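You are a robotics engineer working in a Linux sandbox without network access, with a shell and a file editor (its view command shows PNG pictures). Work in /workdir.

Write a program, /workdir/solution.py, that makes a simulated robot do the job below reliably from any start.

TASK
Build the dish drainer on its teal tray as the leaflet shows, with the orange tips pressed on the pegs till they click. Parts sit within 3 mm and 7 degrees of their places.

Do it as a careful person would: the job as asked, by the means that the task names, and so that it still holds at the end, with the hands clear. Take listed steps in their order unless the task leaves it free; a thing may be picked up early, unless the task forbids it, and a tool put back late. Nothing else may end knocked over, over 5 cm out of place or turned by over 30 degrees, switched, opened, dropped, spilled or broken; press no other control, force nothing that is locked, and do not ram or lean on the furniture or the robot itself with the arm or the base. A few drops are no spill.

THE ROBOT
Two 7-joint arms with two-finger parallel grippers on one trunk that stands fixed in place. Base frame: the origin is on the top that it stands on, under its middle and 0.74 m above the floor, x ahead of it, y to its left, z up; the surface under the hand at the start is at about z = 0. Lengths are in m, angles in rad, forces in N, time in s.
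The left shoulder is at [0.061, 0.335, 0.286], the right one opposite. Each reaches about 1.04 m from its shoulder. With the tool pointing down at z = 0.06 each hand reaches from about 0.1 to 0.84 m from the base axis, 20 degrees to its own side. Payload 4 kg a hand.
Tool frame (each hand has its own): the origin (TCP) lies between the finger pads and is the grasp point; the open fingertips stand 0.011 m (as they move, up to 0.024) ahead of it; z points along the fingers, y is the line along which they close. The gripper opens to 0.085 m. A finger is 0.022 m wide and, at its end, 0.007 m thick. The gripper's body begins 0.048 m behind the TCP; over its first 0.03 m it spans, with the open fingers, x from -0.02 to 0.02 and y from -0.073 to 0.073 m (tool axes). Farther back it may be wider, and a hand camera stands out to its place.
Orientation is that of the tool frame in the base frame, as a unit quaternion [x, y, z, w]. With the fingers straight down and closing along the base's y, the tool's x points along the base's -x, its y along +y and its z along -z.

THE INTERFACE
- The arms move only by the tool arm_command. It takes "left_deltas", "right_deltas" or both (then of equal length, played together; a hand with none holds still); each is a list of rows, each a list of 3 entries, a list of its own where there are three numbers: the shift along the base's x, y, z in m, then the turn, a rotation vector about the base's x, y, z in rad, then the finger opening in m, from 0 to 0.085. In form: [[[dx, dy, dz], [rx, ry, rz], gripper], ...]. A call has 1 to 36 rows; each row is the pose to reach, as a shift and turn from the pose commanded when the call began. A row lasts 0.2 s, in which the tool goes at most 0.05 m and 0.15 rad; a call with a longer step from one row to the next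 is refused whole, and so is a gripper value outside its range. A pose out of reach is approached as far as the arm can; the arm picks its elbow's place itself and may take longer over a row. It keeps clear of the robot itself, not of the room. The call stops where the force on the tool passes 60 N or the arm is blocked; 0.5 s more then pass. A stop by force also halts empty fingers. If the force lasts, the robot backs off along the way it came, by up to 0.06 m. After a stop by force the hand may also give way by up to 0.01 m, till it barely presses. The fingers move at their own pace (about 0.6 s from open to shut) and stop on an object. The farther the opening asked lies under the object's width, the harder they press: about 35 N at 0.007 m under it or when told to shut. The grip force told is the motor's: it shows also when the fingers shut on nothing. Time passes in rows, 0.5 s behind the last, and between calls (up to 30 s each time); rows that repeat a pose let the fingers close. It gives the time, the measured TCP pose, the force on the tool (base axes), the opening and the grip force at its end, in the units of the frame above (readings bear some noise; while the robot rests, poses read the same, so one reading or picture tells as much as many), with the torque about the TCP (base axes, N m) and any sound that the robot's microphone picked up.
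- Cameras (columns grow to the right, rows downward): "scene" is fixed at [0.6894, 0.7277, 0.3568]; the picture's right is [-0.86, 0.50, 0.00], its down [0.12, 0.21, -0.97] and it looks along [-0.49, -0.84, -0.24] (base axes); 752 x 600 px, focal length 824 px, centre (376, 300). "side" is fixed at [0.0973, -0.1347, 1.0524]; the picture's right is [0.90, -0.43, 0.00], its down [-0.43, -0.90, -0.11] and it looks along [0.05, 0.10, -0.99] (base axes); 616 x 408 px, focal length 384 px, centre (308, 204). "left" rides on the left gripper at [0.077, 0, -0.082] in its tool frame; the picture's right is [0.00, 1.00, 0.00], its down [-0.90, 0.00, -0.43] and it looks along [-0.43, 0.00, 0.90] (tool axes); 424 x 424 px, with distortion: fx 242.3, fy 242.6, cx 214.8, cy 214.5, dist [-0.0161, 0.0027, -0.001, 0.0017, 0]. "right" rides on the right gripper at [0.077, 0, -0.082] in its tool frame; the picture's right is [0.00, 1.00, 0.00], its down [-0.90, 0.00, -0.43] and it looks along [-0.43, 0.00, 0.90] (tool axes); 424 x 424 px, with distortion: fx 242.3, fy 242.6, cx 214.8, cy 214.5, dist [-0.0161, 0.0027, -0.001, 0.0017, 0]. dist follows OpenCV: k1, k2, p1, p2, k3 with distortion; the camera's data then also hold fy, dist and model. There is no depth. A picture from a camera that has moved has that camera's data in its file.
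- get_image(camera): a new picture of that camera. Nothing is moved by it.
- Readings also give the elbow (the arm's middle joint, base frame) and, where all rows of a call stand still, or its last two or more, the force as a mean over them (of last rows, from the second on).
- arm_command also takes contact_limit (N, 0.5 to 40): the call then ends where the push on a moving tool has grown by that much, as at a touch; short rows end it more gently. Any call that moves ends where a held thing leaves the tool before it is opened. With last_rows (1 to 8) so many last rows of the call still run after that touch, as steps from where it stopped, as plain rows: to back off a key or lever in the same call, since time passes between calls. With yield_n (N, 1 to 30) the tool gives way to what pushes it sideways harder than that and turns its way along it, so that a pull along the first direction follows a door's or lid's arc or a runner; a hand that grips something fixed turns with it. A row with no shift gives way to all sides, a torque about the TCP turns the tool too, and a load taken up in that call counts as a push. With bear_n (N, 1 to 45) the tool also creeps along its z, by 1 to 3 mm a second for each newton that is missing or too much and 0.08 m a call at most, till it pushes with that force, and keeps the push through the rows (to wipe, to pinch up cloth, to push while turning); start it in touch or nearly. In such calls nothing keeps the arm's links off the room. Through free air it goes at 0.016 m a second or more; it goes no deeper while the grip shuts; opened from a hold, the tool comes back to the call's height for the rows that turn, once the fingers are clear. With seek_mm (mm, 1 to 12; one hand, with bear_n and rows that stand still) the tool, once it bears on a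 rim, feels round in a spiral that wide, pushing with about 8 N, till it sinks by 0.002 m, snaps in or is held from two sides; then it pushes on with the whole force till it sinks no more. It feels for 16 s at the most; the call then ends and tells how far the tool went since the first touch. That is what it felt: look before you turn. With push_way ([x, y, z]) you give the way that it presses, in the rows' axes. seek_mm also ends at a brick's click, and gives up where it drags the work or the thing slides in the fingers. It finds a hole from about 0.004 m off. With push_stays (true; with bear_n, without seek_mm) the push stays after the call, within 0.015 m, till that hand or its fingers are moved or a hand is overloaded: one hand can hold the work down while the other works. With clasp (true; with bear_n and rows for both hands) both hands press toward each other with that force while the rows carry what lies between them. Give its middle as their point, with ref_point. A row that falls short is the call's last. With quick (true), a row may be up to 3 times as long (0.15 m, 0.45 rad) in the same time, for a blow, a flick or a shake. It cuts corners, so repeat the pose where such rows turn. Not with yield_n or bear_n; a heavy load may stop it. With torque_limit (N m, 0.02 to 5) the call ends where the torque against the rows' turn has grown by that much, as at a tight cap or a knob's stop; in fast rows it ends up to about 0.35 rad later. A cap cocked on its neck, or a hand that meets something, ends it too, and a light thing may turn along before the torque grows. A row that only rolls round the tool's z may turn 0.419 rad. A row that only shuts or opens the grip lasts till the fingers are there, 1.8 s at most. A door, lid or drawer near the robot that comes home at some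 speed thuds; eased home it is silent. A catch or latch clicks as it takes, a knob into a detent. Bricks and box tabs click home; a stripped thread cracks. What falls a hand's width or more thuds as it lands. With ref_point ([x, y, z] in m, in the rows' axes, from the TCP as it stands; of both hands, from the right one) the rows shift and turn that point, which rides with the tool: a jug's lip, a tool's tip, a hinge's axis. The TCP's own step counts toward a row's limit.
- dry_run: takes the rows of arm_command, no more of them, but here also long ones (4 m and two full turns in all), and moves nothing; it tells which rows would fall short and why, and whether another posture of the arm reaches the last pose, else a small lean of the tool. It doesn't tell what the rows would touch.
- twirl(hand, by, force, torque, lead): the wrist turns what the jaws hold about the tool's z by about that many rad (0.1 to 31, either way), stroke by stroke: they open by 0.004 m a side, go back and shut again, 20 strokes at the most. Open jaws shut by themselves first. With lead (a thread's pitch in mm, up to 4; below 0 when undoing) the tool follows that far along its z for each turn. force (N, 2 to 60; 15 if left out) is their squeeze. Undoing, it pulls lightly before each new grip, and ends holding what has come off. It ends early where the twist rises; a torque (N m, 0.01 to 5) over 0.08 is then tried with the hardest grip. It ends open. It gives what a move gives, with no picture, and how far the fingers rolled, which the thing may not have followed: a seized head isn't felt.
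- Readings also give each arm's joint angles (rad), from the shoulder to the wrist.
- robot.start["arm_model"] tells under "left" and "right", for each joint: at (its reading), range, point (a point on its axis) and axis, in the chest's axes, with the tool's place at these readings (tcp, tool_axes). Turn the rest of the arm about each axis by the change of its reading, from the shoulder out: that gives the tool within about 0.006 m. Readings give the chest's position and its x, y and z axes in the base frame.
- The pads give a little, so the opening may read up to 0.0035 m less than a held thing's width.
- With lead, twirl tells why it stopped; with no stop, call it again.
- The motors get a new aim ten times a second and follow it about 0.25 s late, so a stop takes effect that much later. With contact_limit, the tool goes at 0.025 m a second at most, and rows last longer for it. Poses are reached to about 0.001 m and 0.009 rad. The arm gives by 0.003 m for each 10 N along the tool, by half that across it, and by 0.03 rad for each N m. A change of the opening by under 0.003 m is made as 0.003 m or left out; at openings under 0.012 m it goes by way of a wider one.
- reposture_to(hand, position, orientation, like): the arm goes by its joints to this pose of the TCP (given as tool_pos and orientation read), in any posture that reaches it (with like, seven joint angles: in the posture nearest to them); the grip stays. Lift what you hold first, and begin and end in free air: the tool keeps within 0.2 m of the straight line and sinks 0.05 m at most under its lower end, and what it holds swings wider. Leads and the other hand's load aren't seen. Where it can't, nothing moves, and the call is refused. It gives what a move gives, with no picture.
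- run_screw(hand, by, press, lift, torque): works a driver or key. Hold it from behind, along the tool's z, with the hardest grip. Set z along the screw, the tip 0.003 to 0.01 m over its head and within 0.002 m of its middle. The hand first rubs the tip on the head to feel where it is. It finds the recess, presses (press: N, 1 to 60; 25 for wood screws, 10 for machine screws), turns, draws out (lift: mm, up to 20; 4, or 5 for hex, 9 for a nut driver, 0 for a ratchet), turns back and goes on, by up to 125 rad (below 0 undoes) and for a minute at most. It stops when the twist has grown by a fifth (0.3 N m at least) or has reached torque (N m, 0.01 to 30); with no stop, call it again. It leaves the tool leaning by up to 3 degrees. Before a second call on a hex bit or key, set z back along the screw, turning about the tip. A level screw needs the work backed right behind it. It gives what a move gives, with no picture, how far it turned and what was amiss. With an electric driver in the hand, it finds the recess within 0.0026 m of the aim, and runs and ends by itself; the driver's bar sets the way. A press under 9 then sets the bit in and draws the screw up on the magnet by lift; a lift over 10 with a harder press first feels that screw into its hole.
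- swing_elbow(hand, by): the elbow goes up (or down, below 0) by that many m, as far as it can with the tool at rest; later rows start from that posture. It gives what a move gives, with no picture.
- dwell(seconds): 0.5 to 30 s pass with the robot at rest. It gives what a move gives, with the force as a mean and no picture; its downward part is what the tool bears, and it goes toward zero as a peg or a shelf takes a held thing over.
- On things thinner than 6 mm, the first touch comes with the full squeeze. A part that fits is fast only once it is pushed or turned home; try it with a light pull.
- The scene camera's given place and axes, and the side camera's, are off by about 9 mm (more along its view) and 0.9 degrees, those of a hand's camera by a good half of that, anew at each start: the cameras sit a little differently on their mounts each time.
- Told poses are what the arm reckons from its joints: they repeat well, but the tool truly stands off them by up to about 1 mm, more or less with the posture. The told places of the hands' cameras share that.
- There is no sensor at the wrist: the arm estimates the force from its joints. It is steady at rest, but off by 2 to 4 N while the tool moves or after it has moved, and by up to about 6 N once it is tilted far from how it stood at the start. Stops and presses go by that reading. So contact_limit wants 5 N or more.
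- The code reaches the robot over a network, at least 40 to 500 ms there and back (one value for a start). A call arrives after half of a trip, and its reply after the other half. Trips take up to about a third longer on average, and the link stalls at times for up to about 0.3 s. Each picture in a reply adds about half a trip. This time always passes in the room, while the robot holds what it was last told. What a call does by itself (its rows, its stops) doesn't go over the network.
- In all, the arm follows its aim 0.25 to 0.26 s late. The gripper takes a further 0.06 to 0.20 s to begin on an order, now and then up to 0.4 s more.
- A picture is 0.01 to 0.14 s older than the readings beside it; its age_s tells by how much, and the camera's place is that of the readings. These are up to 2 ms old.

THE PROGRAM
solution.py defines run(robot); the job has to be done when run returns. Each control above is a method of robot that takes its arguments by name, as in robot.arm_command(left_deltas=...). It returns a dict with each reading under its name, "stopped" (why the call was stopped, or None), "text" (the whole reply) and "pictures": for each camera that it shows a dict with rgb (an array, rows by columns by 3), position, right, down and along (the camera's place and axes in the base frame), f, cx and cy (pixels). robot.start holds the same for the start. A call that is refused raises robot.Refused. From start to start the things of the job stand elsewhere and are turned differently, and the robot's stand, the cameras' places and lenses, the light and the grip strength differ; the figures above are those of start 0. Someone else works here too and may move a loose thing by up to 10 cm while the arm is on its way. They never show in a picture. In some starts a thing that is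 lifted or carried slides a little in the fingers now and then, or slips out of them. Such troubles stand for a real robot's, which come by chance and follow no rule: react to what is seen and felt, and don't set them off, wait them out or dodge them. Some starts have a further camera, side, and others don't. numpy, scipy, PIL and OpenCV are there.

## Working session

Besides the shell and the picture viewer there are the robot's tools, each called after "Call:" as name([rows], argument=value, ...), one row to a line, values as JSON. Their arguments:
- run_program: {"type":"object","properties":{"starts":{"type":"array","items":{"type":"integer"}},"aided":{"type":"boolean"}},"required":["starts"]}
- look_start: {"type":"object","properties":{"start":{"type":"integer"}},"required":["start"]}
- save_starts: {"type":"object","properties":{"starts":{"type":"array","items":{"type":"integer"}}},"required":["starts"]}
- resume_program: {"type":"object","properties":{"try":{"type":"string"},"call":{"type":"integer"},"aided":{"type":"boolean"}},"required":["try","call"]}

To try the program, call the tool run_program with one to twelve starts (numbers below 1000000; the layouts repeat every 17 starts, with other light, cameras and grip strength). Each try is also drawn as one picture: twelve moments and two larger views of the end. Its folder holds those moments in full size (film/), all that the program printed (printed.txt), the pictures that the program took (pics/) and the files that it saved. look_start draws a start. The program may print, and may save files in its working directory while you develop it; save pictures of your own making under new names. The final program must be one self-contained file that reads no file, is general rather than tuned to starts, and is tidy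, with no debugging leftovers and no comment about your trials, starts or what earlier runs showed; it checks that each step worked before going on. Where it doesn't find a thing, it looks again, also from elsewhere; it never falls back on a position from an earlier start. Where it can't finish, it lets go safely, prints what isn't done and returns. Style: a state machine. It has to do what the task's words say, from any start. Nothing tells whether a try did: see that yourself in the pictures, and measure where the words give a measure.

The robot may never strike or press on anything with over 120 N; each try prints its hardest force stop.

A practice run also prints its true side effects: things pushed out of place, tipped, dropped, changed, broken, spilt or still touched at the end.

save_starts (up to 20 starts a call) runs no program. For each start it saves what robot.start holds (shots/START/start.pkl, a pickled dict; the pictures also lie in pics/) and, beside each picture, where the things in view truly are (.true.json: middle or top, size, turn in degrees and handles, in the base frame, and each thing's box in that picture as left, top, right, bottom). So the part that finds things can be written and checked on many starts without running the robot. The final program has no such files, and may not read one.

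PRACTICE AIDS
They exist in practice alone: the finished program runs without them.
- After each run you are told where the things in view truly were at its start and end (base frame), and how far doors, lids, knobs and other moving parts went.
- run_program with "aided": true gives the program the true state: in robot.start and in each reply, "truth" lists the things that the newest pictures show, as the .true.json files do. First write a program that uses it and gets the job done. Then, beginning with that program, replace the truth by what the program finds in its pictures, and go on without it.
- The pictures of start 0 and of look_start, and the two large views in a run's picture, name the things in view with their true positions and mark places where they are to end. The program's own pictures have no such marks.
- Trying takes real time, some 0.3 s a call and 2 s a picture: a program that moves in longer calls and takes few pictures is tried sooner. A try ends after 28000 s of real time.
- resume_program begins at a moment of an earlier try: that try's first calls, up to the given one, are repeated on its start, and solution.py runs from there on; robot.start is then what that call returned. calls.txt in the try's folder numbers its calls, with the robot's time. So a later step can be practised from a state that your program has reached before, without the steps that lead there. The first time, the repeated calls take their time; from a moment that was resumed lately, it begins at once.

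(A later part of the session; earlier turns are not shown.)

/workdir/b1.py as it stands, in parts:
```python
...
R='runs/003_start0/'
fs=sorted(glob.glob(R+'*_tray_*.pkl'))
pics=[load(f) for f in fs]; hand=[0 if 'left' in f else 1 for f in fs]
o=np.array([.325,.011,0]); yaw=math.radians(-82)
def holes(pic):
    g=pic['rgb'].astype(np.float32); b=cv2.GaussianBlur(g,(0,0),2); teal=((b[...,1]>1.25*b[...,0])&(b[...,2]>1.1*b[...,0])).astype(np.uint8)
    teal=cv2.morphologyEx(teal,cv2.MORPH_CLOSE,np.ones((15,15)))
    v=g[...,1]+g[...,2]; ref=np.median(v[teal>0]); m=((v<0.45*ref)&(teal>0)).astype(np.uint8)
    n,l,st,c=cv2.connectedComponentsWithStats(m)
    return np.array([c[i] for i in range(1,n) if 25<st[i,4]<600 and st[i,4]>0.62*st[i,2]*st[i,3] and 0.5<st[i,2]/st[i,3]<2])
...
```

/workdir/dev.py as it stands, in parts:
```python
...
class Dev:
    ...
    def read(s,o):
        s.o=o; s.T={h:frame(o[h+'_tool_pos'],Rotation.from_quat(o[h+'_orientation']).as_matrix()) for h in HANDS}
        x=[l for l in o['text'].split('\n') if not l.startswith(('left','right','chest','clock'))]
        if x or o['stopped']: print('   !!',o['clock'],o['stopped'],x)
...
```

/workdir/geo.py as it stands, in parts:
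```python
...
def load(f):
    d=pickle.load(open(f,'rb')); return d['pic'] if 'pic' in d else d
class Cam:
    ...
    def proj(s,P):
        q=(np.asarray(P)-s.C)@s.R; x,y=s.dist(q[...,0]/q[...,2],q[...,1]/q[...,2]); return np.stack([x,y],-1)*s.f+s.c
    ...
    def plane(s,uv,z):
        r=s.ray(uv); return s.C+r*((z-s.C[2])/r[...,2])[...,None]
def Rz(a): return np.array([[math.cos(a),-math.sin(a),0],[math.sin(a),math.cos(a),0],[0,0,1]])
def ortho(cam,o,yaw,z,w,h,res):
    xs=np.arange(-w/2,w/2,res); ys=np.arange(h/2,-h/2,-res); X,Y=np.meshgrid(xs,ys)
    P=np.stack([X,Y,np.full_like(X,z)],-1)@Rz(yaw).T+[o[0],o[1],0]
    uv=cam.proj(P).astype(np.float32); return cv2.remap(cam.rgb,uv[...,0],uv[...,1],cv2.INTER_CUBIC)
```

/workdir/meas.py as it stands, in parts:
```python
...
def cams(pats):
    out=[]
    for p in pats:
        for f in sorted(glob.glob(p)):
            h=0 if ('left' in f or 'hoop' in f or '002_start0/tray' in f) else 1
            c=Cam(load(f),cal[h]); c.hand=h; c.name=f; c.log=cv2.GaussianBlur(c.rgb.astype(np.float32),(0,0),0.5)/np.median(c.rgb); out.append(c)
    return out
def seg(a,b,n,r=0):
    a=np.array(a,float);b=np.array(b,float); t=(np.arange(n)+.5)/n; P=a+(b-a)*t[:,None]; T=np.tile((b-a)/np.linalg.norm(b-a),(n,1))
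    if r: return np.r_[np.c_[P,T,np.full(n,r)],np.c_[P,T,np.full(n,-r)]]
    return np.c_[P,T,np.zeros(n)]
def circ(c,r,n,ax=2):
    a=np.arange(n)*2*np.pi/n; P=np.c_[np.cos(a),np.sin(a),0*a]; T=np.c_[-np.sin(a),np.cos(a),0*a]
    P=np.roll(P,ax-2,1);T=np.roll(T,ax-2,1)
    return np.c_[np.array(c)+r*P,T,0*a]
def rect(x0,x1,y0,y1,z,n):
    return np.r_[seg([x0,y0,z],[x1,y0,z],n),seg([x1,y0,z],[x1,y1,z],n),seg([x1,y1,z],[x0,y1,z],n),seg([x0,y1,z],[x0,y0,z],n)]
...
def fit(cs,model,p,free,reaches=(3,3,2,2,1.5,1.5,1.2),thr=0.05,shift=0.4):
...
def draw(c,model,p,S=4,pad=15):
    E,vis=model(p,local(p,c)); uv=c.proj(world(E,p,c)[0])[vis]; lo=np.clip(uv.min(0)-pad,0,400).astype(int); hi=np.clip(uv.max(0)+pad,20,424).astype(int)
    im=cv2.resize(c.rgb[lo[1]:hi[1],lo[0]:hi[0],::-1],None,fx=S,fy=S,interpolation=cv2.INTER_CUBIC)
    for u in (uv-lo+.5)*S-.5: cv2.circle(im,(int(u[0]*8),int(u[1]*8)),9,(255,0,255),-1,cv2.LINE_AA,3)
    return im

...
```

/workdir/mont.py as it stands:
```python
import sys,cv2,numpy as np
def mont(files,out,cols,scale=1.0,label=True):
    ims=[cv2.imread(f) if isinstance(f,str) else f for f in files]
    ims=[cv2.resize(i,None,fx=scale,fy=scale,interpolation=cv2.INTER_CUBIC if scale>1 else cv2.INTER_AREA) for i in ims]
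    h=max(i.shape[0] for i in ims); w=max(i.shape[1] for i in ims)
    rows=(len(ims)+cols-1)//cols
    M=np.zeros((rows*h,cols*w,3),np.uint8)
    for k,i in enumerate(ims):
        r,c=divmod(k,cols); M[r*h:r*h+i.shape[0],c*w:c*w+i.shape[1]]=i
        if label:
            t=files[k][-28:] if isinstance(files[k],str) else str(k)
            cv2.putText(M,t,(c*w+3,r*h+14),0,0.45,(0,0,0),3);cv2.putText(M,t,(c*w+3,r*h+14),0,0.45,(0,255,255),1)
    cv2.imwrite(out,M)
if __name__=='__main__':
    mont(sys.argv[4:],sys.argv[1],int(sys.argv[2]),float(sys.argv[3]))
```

Call:
run_program(starts=[6], aided=true)

```text
start 6: the program ran to its end; ended at 173 s after 90 calls; force stops 0; side effects: none; picture: runs/005_start6/film.png
truly, at the start (base frame, m): drainer tray middle [0.294, 0.093, 0.017], turned -62.0 degrees; plate hoop middle [0.3, 0.436, 0.053], turned -97.0 degrees; plate hoop middle [0.294, 0.396, 0.053], turned -97.0 degrees; plate hoop middle [0.289, 0.357, 0.053], turned -97.0 degrees; plate hoop middle [0.284, 0.317, 0.053], turned -97.0 degrees; cup peg middle [0.262, -0.206, 0.061], turned -90.0 degrees; cup peg middle [0.306, -0.206, 0.061], turned -90.0 degrees; cup peg middle [0.35, -0.206, 0.061], turned -90.0 degrees; cutlery cup middle [0.177, -0.289, 0.039], turned -79.0 degrees; cup divider middle [0.396, -0.206, 0.055], turned -90.0 degrees; peg tip middle [0.473, -0.159, 0.009], turned 74.0 degrees; peg tip middle [0.292, -0.136, 0.009], turned -21.0 degrees; peg tip middle [0.476, -0.083, 0.009], turned 117.0 degrees; peg block middle [0.33, -0.206, 0.014], turned -90.0 degrees; dish drainer leaflet middle [0.615, -0.019, 0.133], turned -92.0 degrees; tile shard middle [0.455, -0.373, 0.007], turned -38.0 degrees
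truly, at the end (base frame, m): drainer tray middle [0.294, 0.093, 0.017], turned -62.0 degrees; plate hoop middle [0.3, 0.436, 0.053], turned -97.0 degrees; plate hoop middle [0.294, 0.396, 0.053], turned -97.0 degrees; plate hoop middle [0.289, 0.357, 0.053], turned -97.0 degrees; plate hoop middle [0.284, 0.317, 0.053], turned -97.0 degrees; cup peg middle [0.262, -0.206, 0.061], turned -90.0 degrees; cup peg middle [0.306, -0.206, 0.061], turned -90.0 degrees; cup peg middle [0.35, -0.206, 0.061], turned -90.0 degrees; cutlery cup middle [0.177, -0.289, 0.039], turned -79.0 degrees; cup divider middle [0.396, -0.206, 0.055], turned -90.0 degrees; peg tip middle [0.473, -0.159, 0.009], turned 74.0 degrees; peg tip middle [0.364, -0.153, 0.009], turned -16.0 degrees; peg tip middle [0.476, -0.083, 0.009], turned 117.0 degrees; trivet frame middle [0.33, -0.64, 0.01], turned -90.0 degrees; tile shard middle [0.265, -0.469, 0.007], turned -37.0 degrees; soap pump middle [0.375, 0.805, 0.079], turned -90.0 degrees
{'name': 'drainer tray', 'centre': [0.294, 0.093, 0.017], 'size': [0.27, 0.144, 0.034], 'yaw': -62.0, 'tilt': 0, 'foot_top_z': [0.0, 0.034]}
[283.7 655.4 380.4] [ -74.4 -425.8 -901.7] 0.046
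[283.7 655.4 380.3] [ -74.3 -426.  -901.6] 0.044
[283.7 655.4 380.4] [ -74.4 -425.9 -901.6] 0.036
[283.7 655.4 380.3] [ -74.3 -426.  -901.6] 0.027
[[ 283.37  655.83  382.  ]
 [ -74.48 -422.42 -903.34]]
skip tray 0 [ 1.12  0.67  1.39 -0.06  1.19  2.72]
skip cup 0 [-0.29  0.02  2.55  0.21  0.74 -2.56]
skip cup 1 [ 0.29 -0.16  2.66 -0.08  0.67 -1.04]
skip cup 2 [ 0.4   0.03  2.53 -0.04  0.82 -0.09]
skip cup 3 [ 2.07 -0.38  2.82 -0.34  0.87  2.31]
skip cup 4 [ 0.01 -0.02  2.58  0.21  0.78  0.54]
skip cup 5 [ 0.38 -0.15  2.65  0.09  0.63  1.71]
[ 283.5 -656.1  381.3] [ -73.4  427.  -901.2] 0.034
[ 283.5 -656.1  381.3] [ -73.3  427.1 -901.2] 0.032
[ 283.5 -656.1  381.3] [ -73.3  427.1 -901.2] 0.037
[ 283.5 -656.1  381.3] [ -73.3  427.1 -901.2] 0.015
[[ 283.37 -655.83  382.  ]
 [ -74.48  422.42 -903.34]]
```

```bash
cd /workdir; cat > b2.py <<'E'
from geo import *
import sys
np.set_printoptions(suppress=True,linewidth=150,precision=2)
R=sys.argv[1]+'/'
fs=sorted(glob.glob(R+'*_tray_*.pkl')); pics=[load(f) for f in fs]; hand=[0 if 'left' in f else 1 for f in fs]
t=[t for t in pickle.load(open(fs[0],'rb'))['truth'] if t['name']=='drainer tray'][0]; x0=np.array([*t['centre'][:2],math.radians(t['yaw'])])
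src=open('b1.py').read(); exec(src[src.index('def holes'):src.index('H=[')])
H=[holes(p) for p in pics]
P=np.array([(x,y,28.5) for x in(-108.5,-76.5,-44.5,-12.5) for y in(-40,40)]+[(36,-42,32.5),(96,-42,32.5),(36,42,32.5)])/1000
x=np.r_[np.zeros(14),x0]
for it in range(3):
    W=P@Rz(x[16]).T+[x[14],x[15],0]; obs=[]
    for i,(p,h) in enumerate(zip(pics,H)):
        if not len(h): continue
        for q,uv in zip(Cam(p,x[7*hand[i]:7*hand[i]+7]).plane(h,0.029),h):
            d=np.linalg.norm((W-q)[:,:2],axis=1)
            if d.min()<(0.014 if it==0 else 0.005): obs.append((i,d.argmin(),*uv))
    obs=np.array(obs)
    def res(x):
        pts=P@Rz(x[16]).T+[x[14],x[15],0]; r=[]
        for i,p in enumerate(pics):
            m=obs[obs[:,0]==i]; r.append((Cam(p,x[7*hand[i]:7*hand[i]+7]).proj(pts[m[:,1].astype(int)])-m[:,2:]).ravel())
        return np.concatenate(r)
    x=least_squares(res,x,loss='soft_l1',f_scale=0.4,x_scale=1e-3).x
print(x[:14].reshape(2,7)*1000,x[14:16]*1000,math.degrees(x[16]),x0[:2]*1000); r=res(x).reshape(-1,2)
for i in range(len(pics)): m=obs[:,0]==i; print(fs[i][-18:],m.sum(),np.median(r[m],0).round(2),r[m].std(0).round(2))
np.save(R+'cal.npy',x[:14].reshape(2,7))
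for h in('left','right'):
    A=[]
    for f in glob.glob(R+h+'*.pkl'):
        d=pickle.load(open(f,'rb')); c=Cam(d['pic']); T=d['T'][h]; A.append(np.r_[(c.C-T[:3,3])@T[:3,:3]*1000,(T[:3,:3].T@c.R).ravel()*1000])
    print(np.mean(A,0),np.std(A,0))
E
python3 b2.py runs/005_start6;  R=runs/005_start6; python3 mont.py v/b.png 5 0.9 $R/left_hoop*.png $R/right_peg*.png $R/right_tip*.png
```

```text
[[ -1.33   3.76   0.76  15.42  -3.41   9.59 -11.89]
 [ -1.9   -1.25   1.1   -3.58  -3.61  13.55   0.03]] [295.23  93.8 ] -62.693113291235875 [294.  93.]
t6/left_tray_0.pkl 11 [-0.11 -0.18] [0.17 0.3 ]
t6/left_tray_1.pkl 8 [0.   0.06] [0.5  0.58]
t6/left_tray_2.pkl 8 [0.18 0.24] [0.22 0.4 ]
t6/left_tray_3.pkl 11 [-0.15 -0.25] [0.21 0.2 ]
t6/left_tray_4.pkl 9 [0.07 0.28] [0.39 0.14]
t6/left_tray_5.pkl 10 [-0.01  0.14] [0.18 0.14]
t6/left_tray_6.pkl 11 [ 0.02 -0.24] [0.23 0.26]
6/right_tray_1.pkl 6 [-0.35  0.17] [0.15 0.28]
6/right_tray_2.pkl 8 [-0.19 -0.09] [0.41 0.22]
6/right_tray_3.pkl 11 [ 0.14 -0.24] [0.19 0.16]
6/right_tray_4.pkl 6 [-0.09  0.42] [0.17 0.33]
6/right_tray_5.pkl 10 [ 0.05 -0.31] [0.18 0.37]
6/right_tray_6.pkl 11 [0.09 0.05] [0.28 0.25]
[  77.17    0.11  -80.94    0.59 -902.76 -430.13 1000.      0.65    0.01    0.27 -430.13  902.77] [0.33 0.38 0.16 0.8  0.55 1.15 0.   0.77 0.79 0.76 1.15 0.55]
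[  76.99   -0.17  -81.58    0.54 -902.84 -429.97 1000.      0.41    0.4    -0.19 -429.97  902.84] [0.21 0.26 0.16 0.66 0.44 0.92 0.   0.83 1.12 1.22 0.92 0.44]
```

View /workdir/v/b.png

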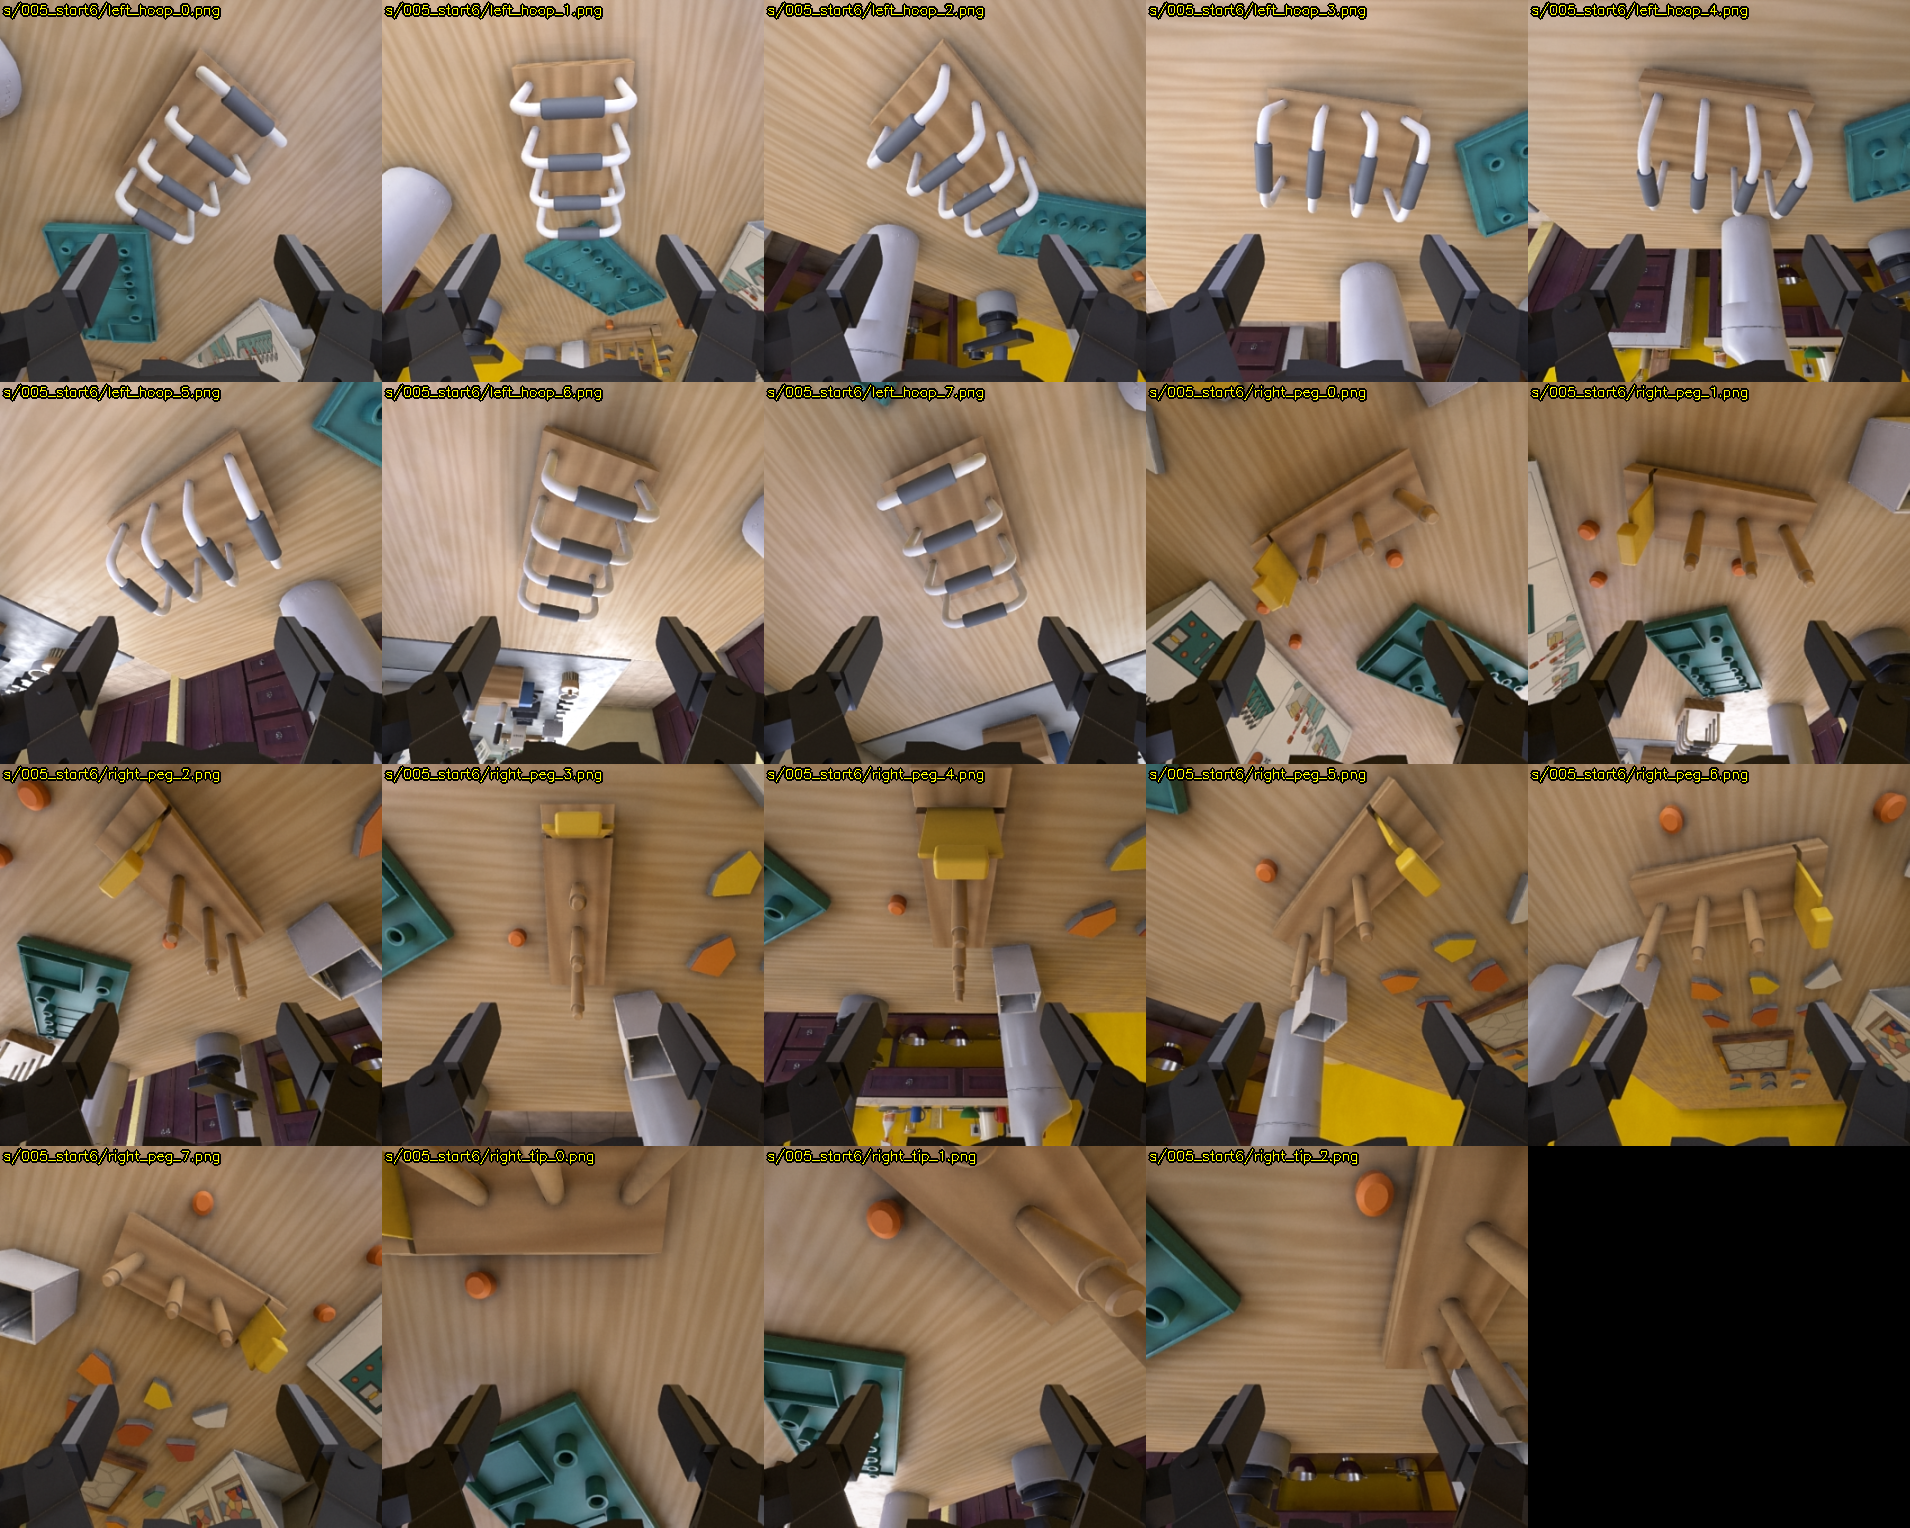

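```bash
cd /workdir; sed -i "s|c=Cam(load(f),cal\[h\])|c=Cam(load(f),(np.load(os.path.dirname(f)+'/cal.npy') if os.path.exists(os.path.dirname(f)+'/cal.npy') else cal)[h])|; s|^from geo import \*|from geo import *\nimport os|" meas.py
cat > m_parts.py <<'E'
from meas import *
def arc(c,R,a0,a1,n,r):
    a=np.radians(a0+(a1-a0)*(np.arange(n)+.5)/n); P=np.array(c)+R*np.c_[0*a,np.cos(a),np.sin(a)]; T=np.c_[0*a,-np.sin(a),np.cos(a)]
    return np.r_[np.c_[P,T,0*a+r],np.c_[P,T,0*a-r]]
cs=cams(['runs/005_start6/left_hoop*.pkl'])
def model(p,C):
    E=[];V=[]
    def add(e,v=True): E.append(e);V.append(np.broadcast_to(v,len(e)))
    for k in range(4):
        x=(k-1.5)*p['pitch']
        add(seg([x,-p['sl']+2,p['Z']],[x,p['sl']-2,p['Z']],8,p['sr']))
        for s in(-1,1):
            add(seg([x,s*p['w'],32],[x,s*p['w'],p['Z']-p['R']],8,p['r']))
            add(arc([x,s*(p['w']-p['R']),p['Z']-p['R']],p['R'],0 if s>0 else 90,90 if s>0 else 180,5,p['r']))
            e=circ([x,s*p['sl'],p['Z']],p['sr'],16,1); add(e,((e[:,:3]-[x,s*p['sl'],p['Z']])*(C-e[:,:3])).sum(1)>0)
    add(rect(-p['L'],p['L'],-p['W'],p['W'],p['H'],15))
    return np.vstack(E),np.concatenate(V)
p=dict(x=292.5,y=377,yaw=-97.5,pitch=40,sl=20,Z=92,sr=6,w=40,R=14,r=4,L=75,W=52,H=26)
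p=fit(cs,model,p,list(p)); ims=[draw(cs[i],model,p,3) for i in (1,2,4)]
cs=cams(['runs/005_start6/right_peg*.pkl'])
def model(p,C):
    E=[];V=[]
    def add(e,v=True): E.append(e);V.append(np.broadcast_to(v,len(e)))
    for k in range(3):
        y=p['y0']+k*p['pitch']
        add(seg([0,y,32],[0,y,p['sh']-2],10,p['r'])); add(seg([0,y,p['sh']+3],[0,y,p['top']-2],3,p['r2']))
        add(circ([0,y,p['sh']],p['r'],14)); add(circ([0,y,p['top']],p['r3'],12))
    y=p['dy']; side=1 if C[1]>y else -1
    for s in(-1,1):
        add(seg([s*p['dw'],y+p['dt']*side*(1 if s*(C[0]-s*p['dw'])<0 else -1),30],[s*p['dw'],y+p['dt']*side*(1 if s*(C[0]-s*p['dw'])<0 else -1),p['dh']-2],8))
        add(seg([s*p['dw'],y-side*p['dt'],p['dh']],[s*(p['tw']+2),y-side*p['dt'],p['dh']],3))
    add(seg([-p['tw']+3,y-side*p['tt'],p['th']],[p['tw']-3,y-side*p['tt'],p['th']],6))
    add(seg([-p['tw']+3,y+side*p['tt'],p['tb']],[p['tw']-3,y+side*p['tt'],p['tb']],6),abs(C[1]-y)>20)
    for s in(-1,1):
        u=side*(1 if s*(C[0]-s*p['tw'])<0 else -1); add(seg([s*p['tw'],y+u*p['tt'],p['tb']+2],[s*p['tw'],y+u*p['tt'],p['th']-2],4))
        add(seg([s*p['tw'],y-p['tt']+2,p['th']],[s*p['tw'],y+p['tt']-2,p['th']],3),s*(C[0]-s*p['tw'])<0)
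    add(rect(-p['L'],p['L'],-p['W'],p['W'],p['H'],15))
    return np.vstack(E),np.concatenate(V)
p=dict(x=330.5,y=-206,yaw=-90,y0=-68,pitch=44,sh=102,r=6,top=113,r2=4.5,r3=3.5,dy=66,dw=23.5,dt=1.5,dh=84,tw=14,tt=6,th=102,tb=86,L=32,W=90,H=28)
p=fit(cs,model,p,list(p),thr=0.03); ims+=[draw(cs[i],model,p,3) for i in (1,4,6)]
mont(ims,'v/a.png',3,0.85,False)
E
python3 m_parts.py
```

```text
mad 0.271 2846 {'x': 292.5, 'y': 377.02, 'yaw': -97.94, 'pitch': 39.89, 'sl': 19.76, 'Z': 93.03, 'sr': 6.4, 'w': 40.02, 'R': 16.33, 'r': 4.04, 'L': 75.24, 'W': 52.1, 'H': 26.44}
mad 0.302 1878 {'x': 330.71, 'y': -205.56, 'yaw': -90.7, 'y0': -68.34, 'pitch': 44.24, 'sh': 102.75, 'r': 5.78, 'top': 113.55, 'r2': 3.94, 'r3': 2.95, 'dy': 66.3, 'dw': 22.84, 'dt': 1.68, 'dh': 83.17, 'tw': 13.35, 'tt': 5.43, 'th': 102.0, 'tb': 87.54, 'L': 32.21, 'W': 90.43, 'H': 27.72}
```

View /workdir/v/a.png

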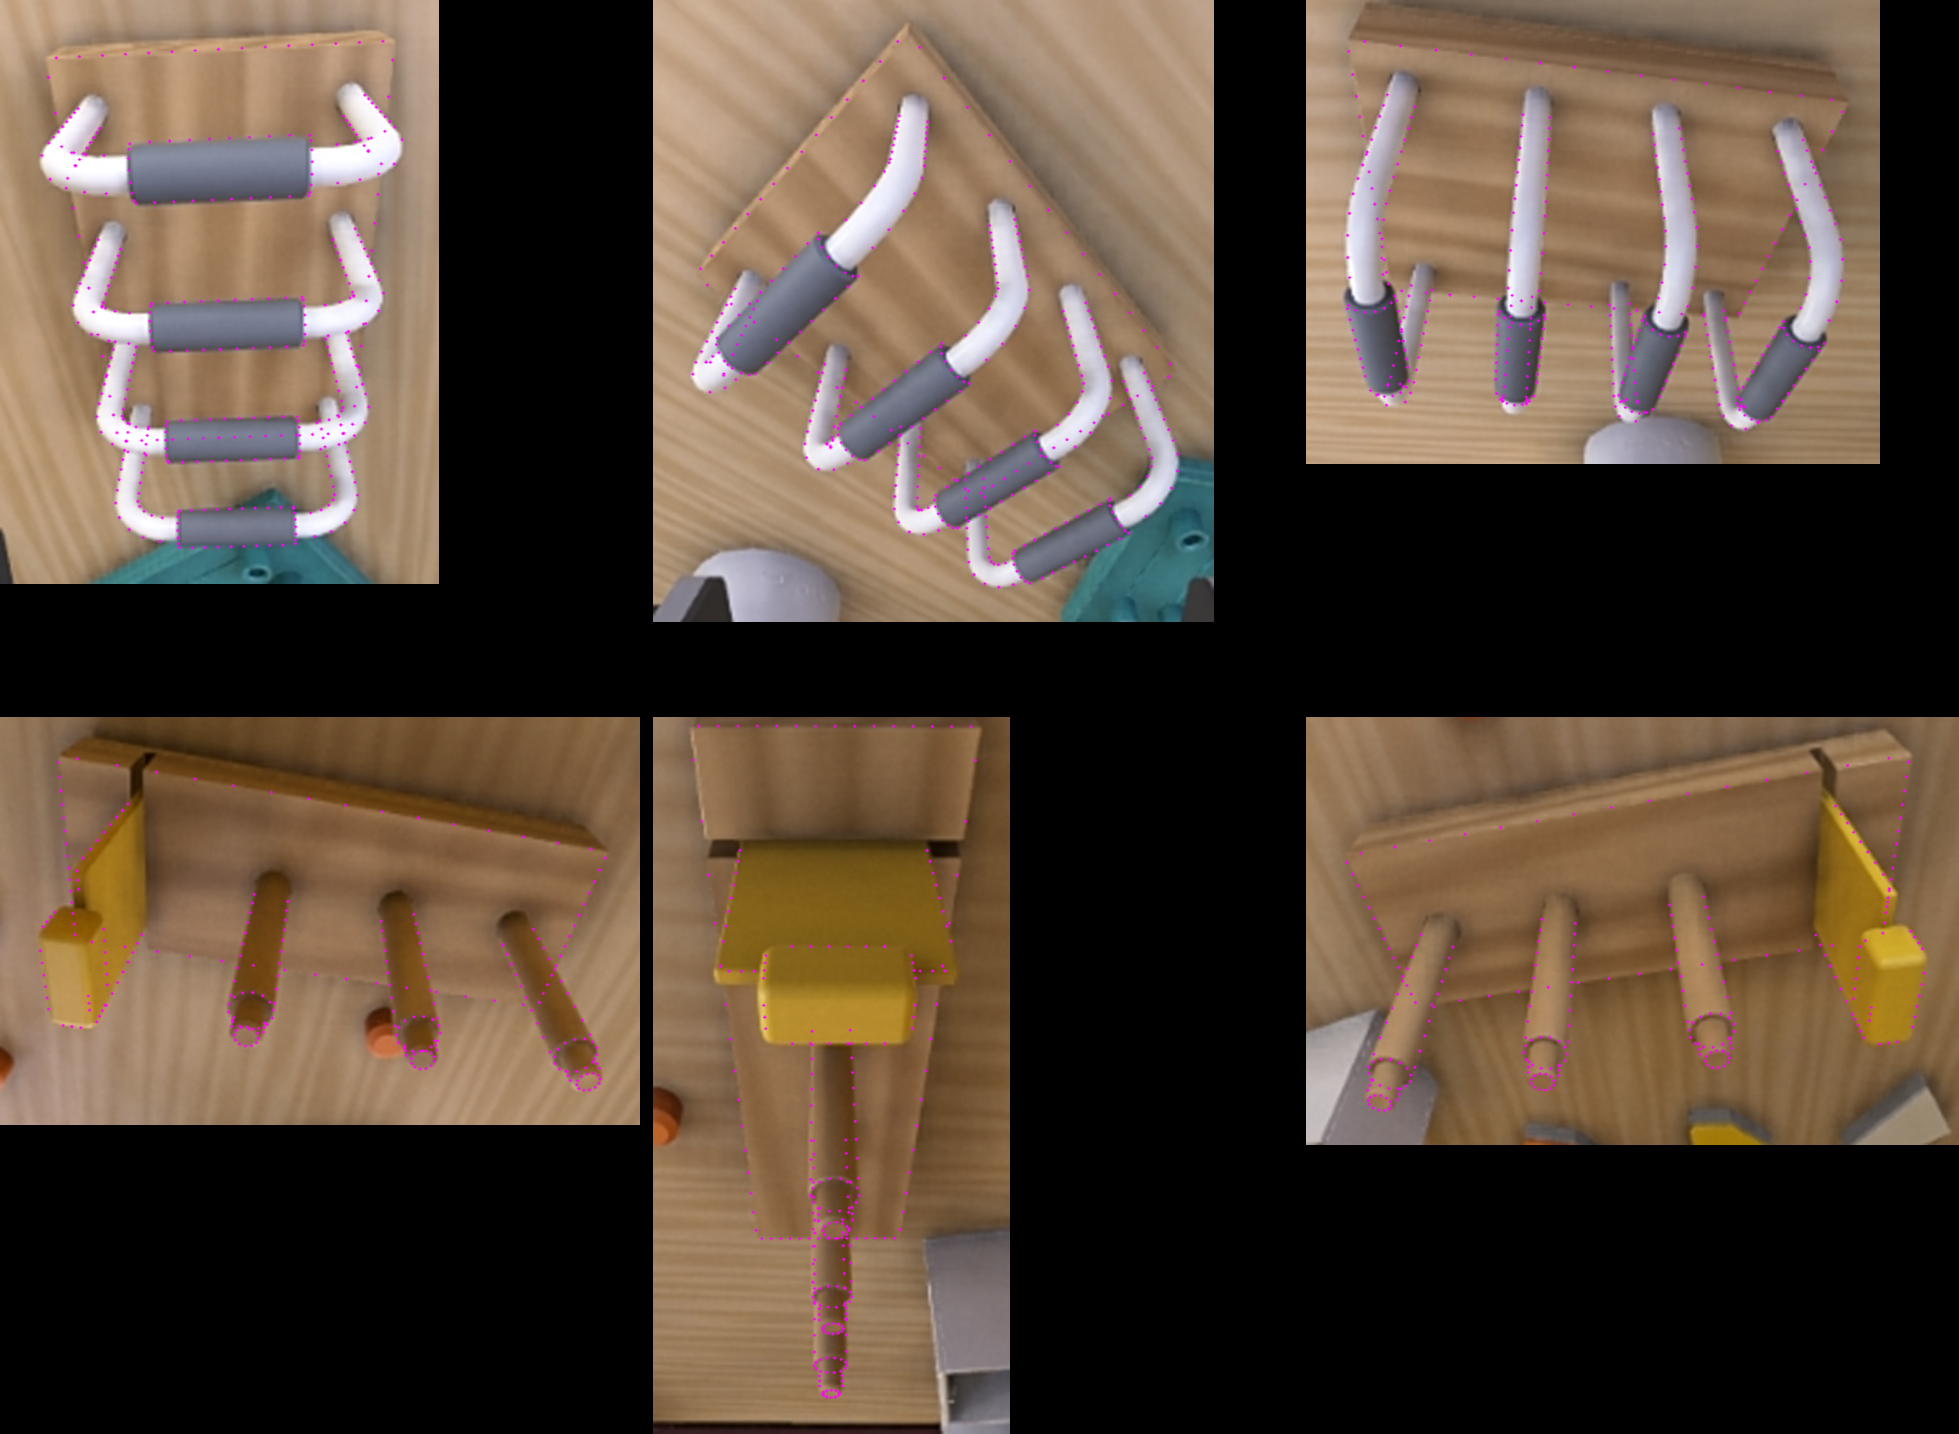

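```bash
cd /workdir; cat > m_p2.py <<'E'
from meas import *
cs=cams(['runs/002_start0/cup*.pkl','runs/002_start0/peg0.pkl','runs/003_start0/right_cup_[012].pkl','runs/003_start0/right_peg_[0124].pkl'])
def model(p,C):
    E=[];V=[]
    def add(e,v=True): E.append(e);V.append(np.broadcast_to(v,len(e)))
    a,b=p['a'],p['b']
    add(rect(-a,a,-b,b,p['H'],12)); add(rect(-a+p['t'],a-p['t'],-b+p['t'],b-p['t'],p['H'],12))
    for s in(-1,1):
        for t in(-1,1): add(seg([s*a,t*b,2],[s*a,t*b,76],10),(s*C[0]>a)|(t*C[1]>b))
    e=rect(-a,a,-b,b,p['z0'],8); n=np.c_[e[:,4],-e[:,3]]; add(e,((C-e[:,:3])[:,:2]*n).sum(1)>5)
    e=rect(-a+p['t'],a-p['t'],-b+p['t'],b-p['t'],p['F'],8); q=e[:,:3]+(C-e[:,:3])*((78-e[:,2])/(C[2]-e[:,2]))[:,None]; add(e,(abs(q[:,0])<a-4)&(abs(q[:,1])<b-4))
    return np.vstack(E),np.concatenate(V)
p=dict(x=461.5,y=-346.5,yaw=-152,a=27,b=34,H=79,t=2.5,z0=1,F=4)
p=fit(cs,model,p,list(p),shift=1); ims=[draw(cs[i],model,p,3) for i in (0,1,4)]
cs=cams(['runs/005_start6/right_tip*.pkl'])
def model(p,C):
    E=[];V=[]
    def add(e,v=True): E.append(e);V.append(np.broadcast_to(v,len(e)))
    add(circ([0,0,p['H']],p['r2'],20)); add(circ([0,0,p['h']],p['r'],20)); e=circ([0,0,p['z0']],p['r'],20); add(e,(e[:,:2]*(C-e[:,:3])[:,:2]).sum(1)>0)
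    add(seg([0,0,2],[0,0,12],4,p['r']),np.hypot(*C[:2])>20)
    return np.vstack(E),np.concatenate(V)
p=dict(x=364.5,y=-153,yaw=0,r=9.5,r2=6,H=17,h=14,z0=0)
p=fit(cs,model,p,['x','y','r','r2','H','h','z0'],thr=0.03,shift=1); ims+=[draw(cs[i],model,p,7) for i in (0,1,2)]
mont(ims,'v/a.png',3,0.8,False)
cs=cams(['runs/005_start6/*tray*.pkl']); ims=[]
for c in cs[1:14:2]+cs[8:9]:
    o=np.array([.29523,.0938,0])+Rz(math.radians(-62.69))@[.096,.028,0]
    im=np.ascontiguousarray(ortho(c,o,math.radians(-62.69),0.0265,0.09,0.1,0.0002)[...,::-1]); im=np.clip(im*1.5,0,255).astype(np.uint8)
    for a,b in((28,35),(31,38)):
        for s in(-1,1):
            for t in(-1,1): cv2.drawMarker(im,(225+s*a*5,250+t*b*5),(0,0,255),0,12)
    ims.append(im)
mont(ims,'v/b.png',4,1,False)
E
python3 m_p2.py
```

```text
mad 0.248 1122 {'x': 461.81, 'y': -346.33, 'yaw': -151.11, 'a': 27.27, 'b': 34.2, 'H': 79.32, 't': 3.18, 'z0': 2.9, 'F': 6.78}
mad 0.096 169 {'x': 365.0, 'y': -153.28, 'yaw': 0.0, 'r': 9.58, 'r2': 6.03, 'H': 17.29, 'h': 13.62, 'z0': 0.89}
```

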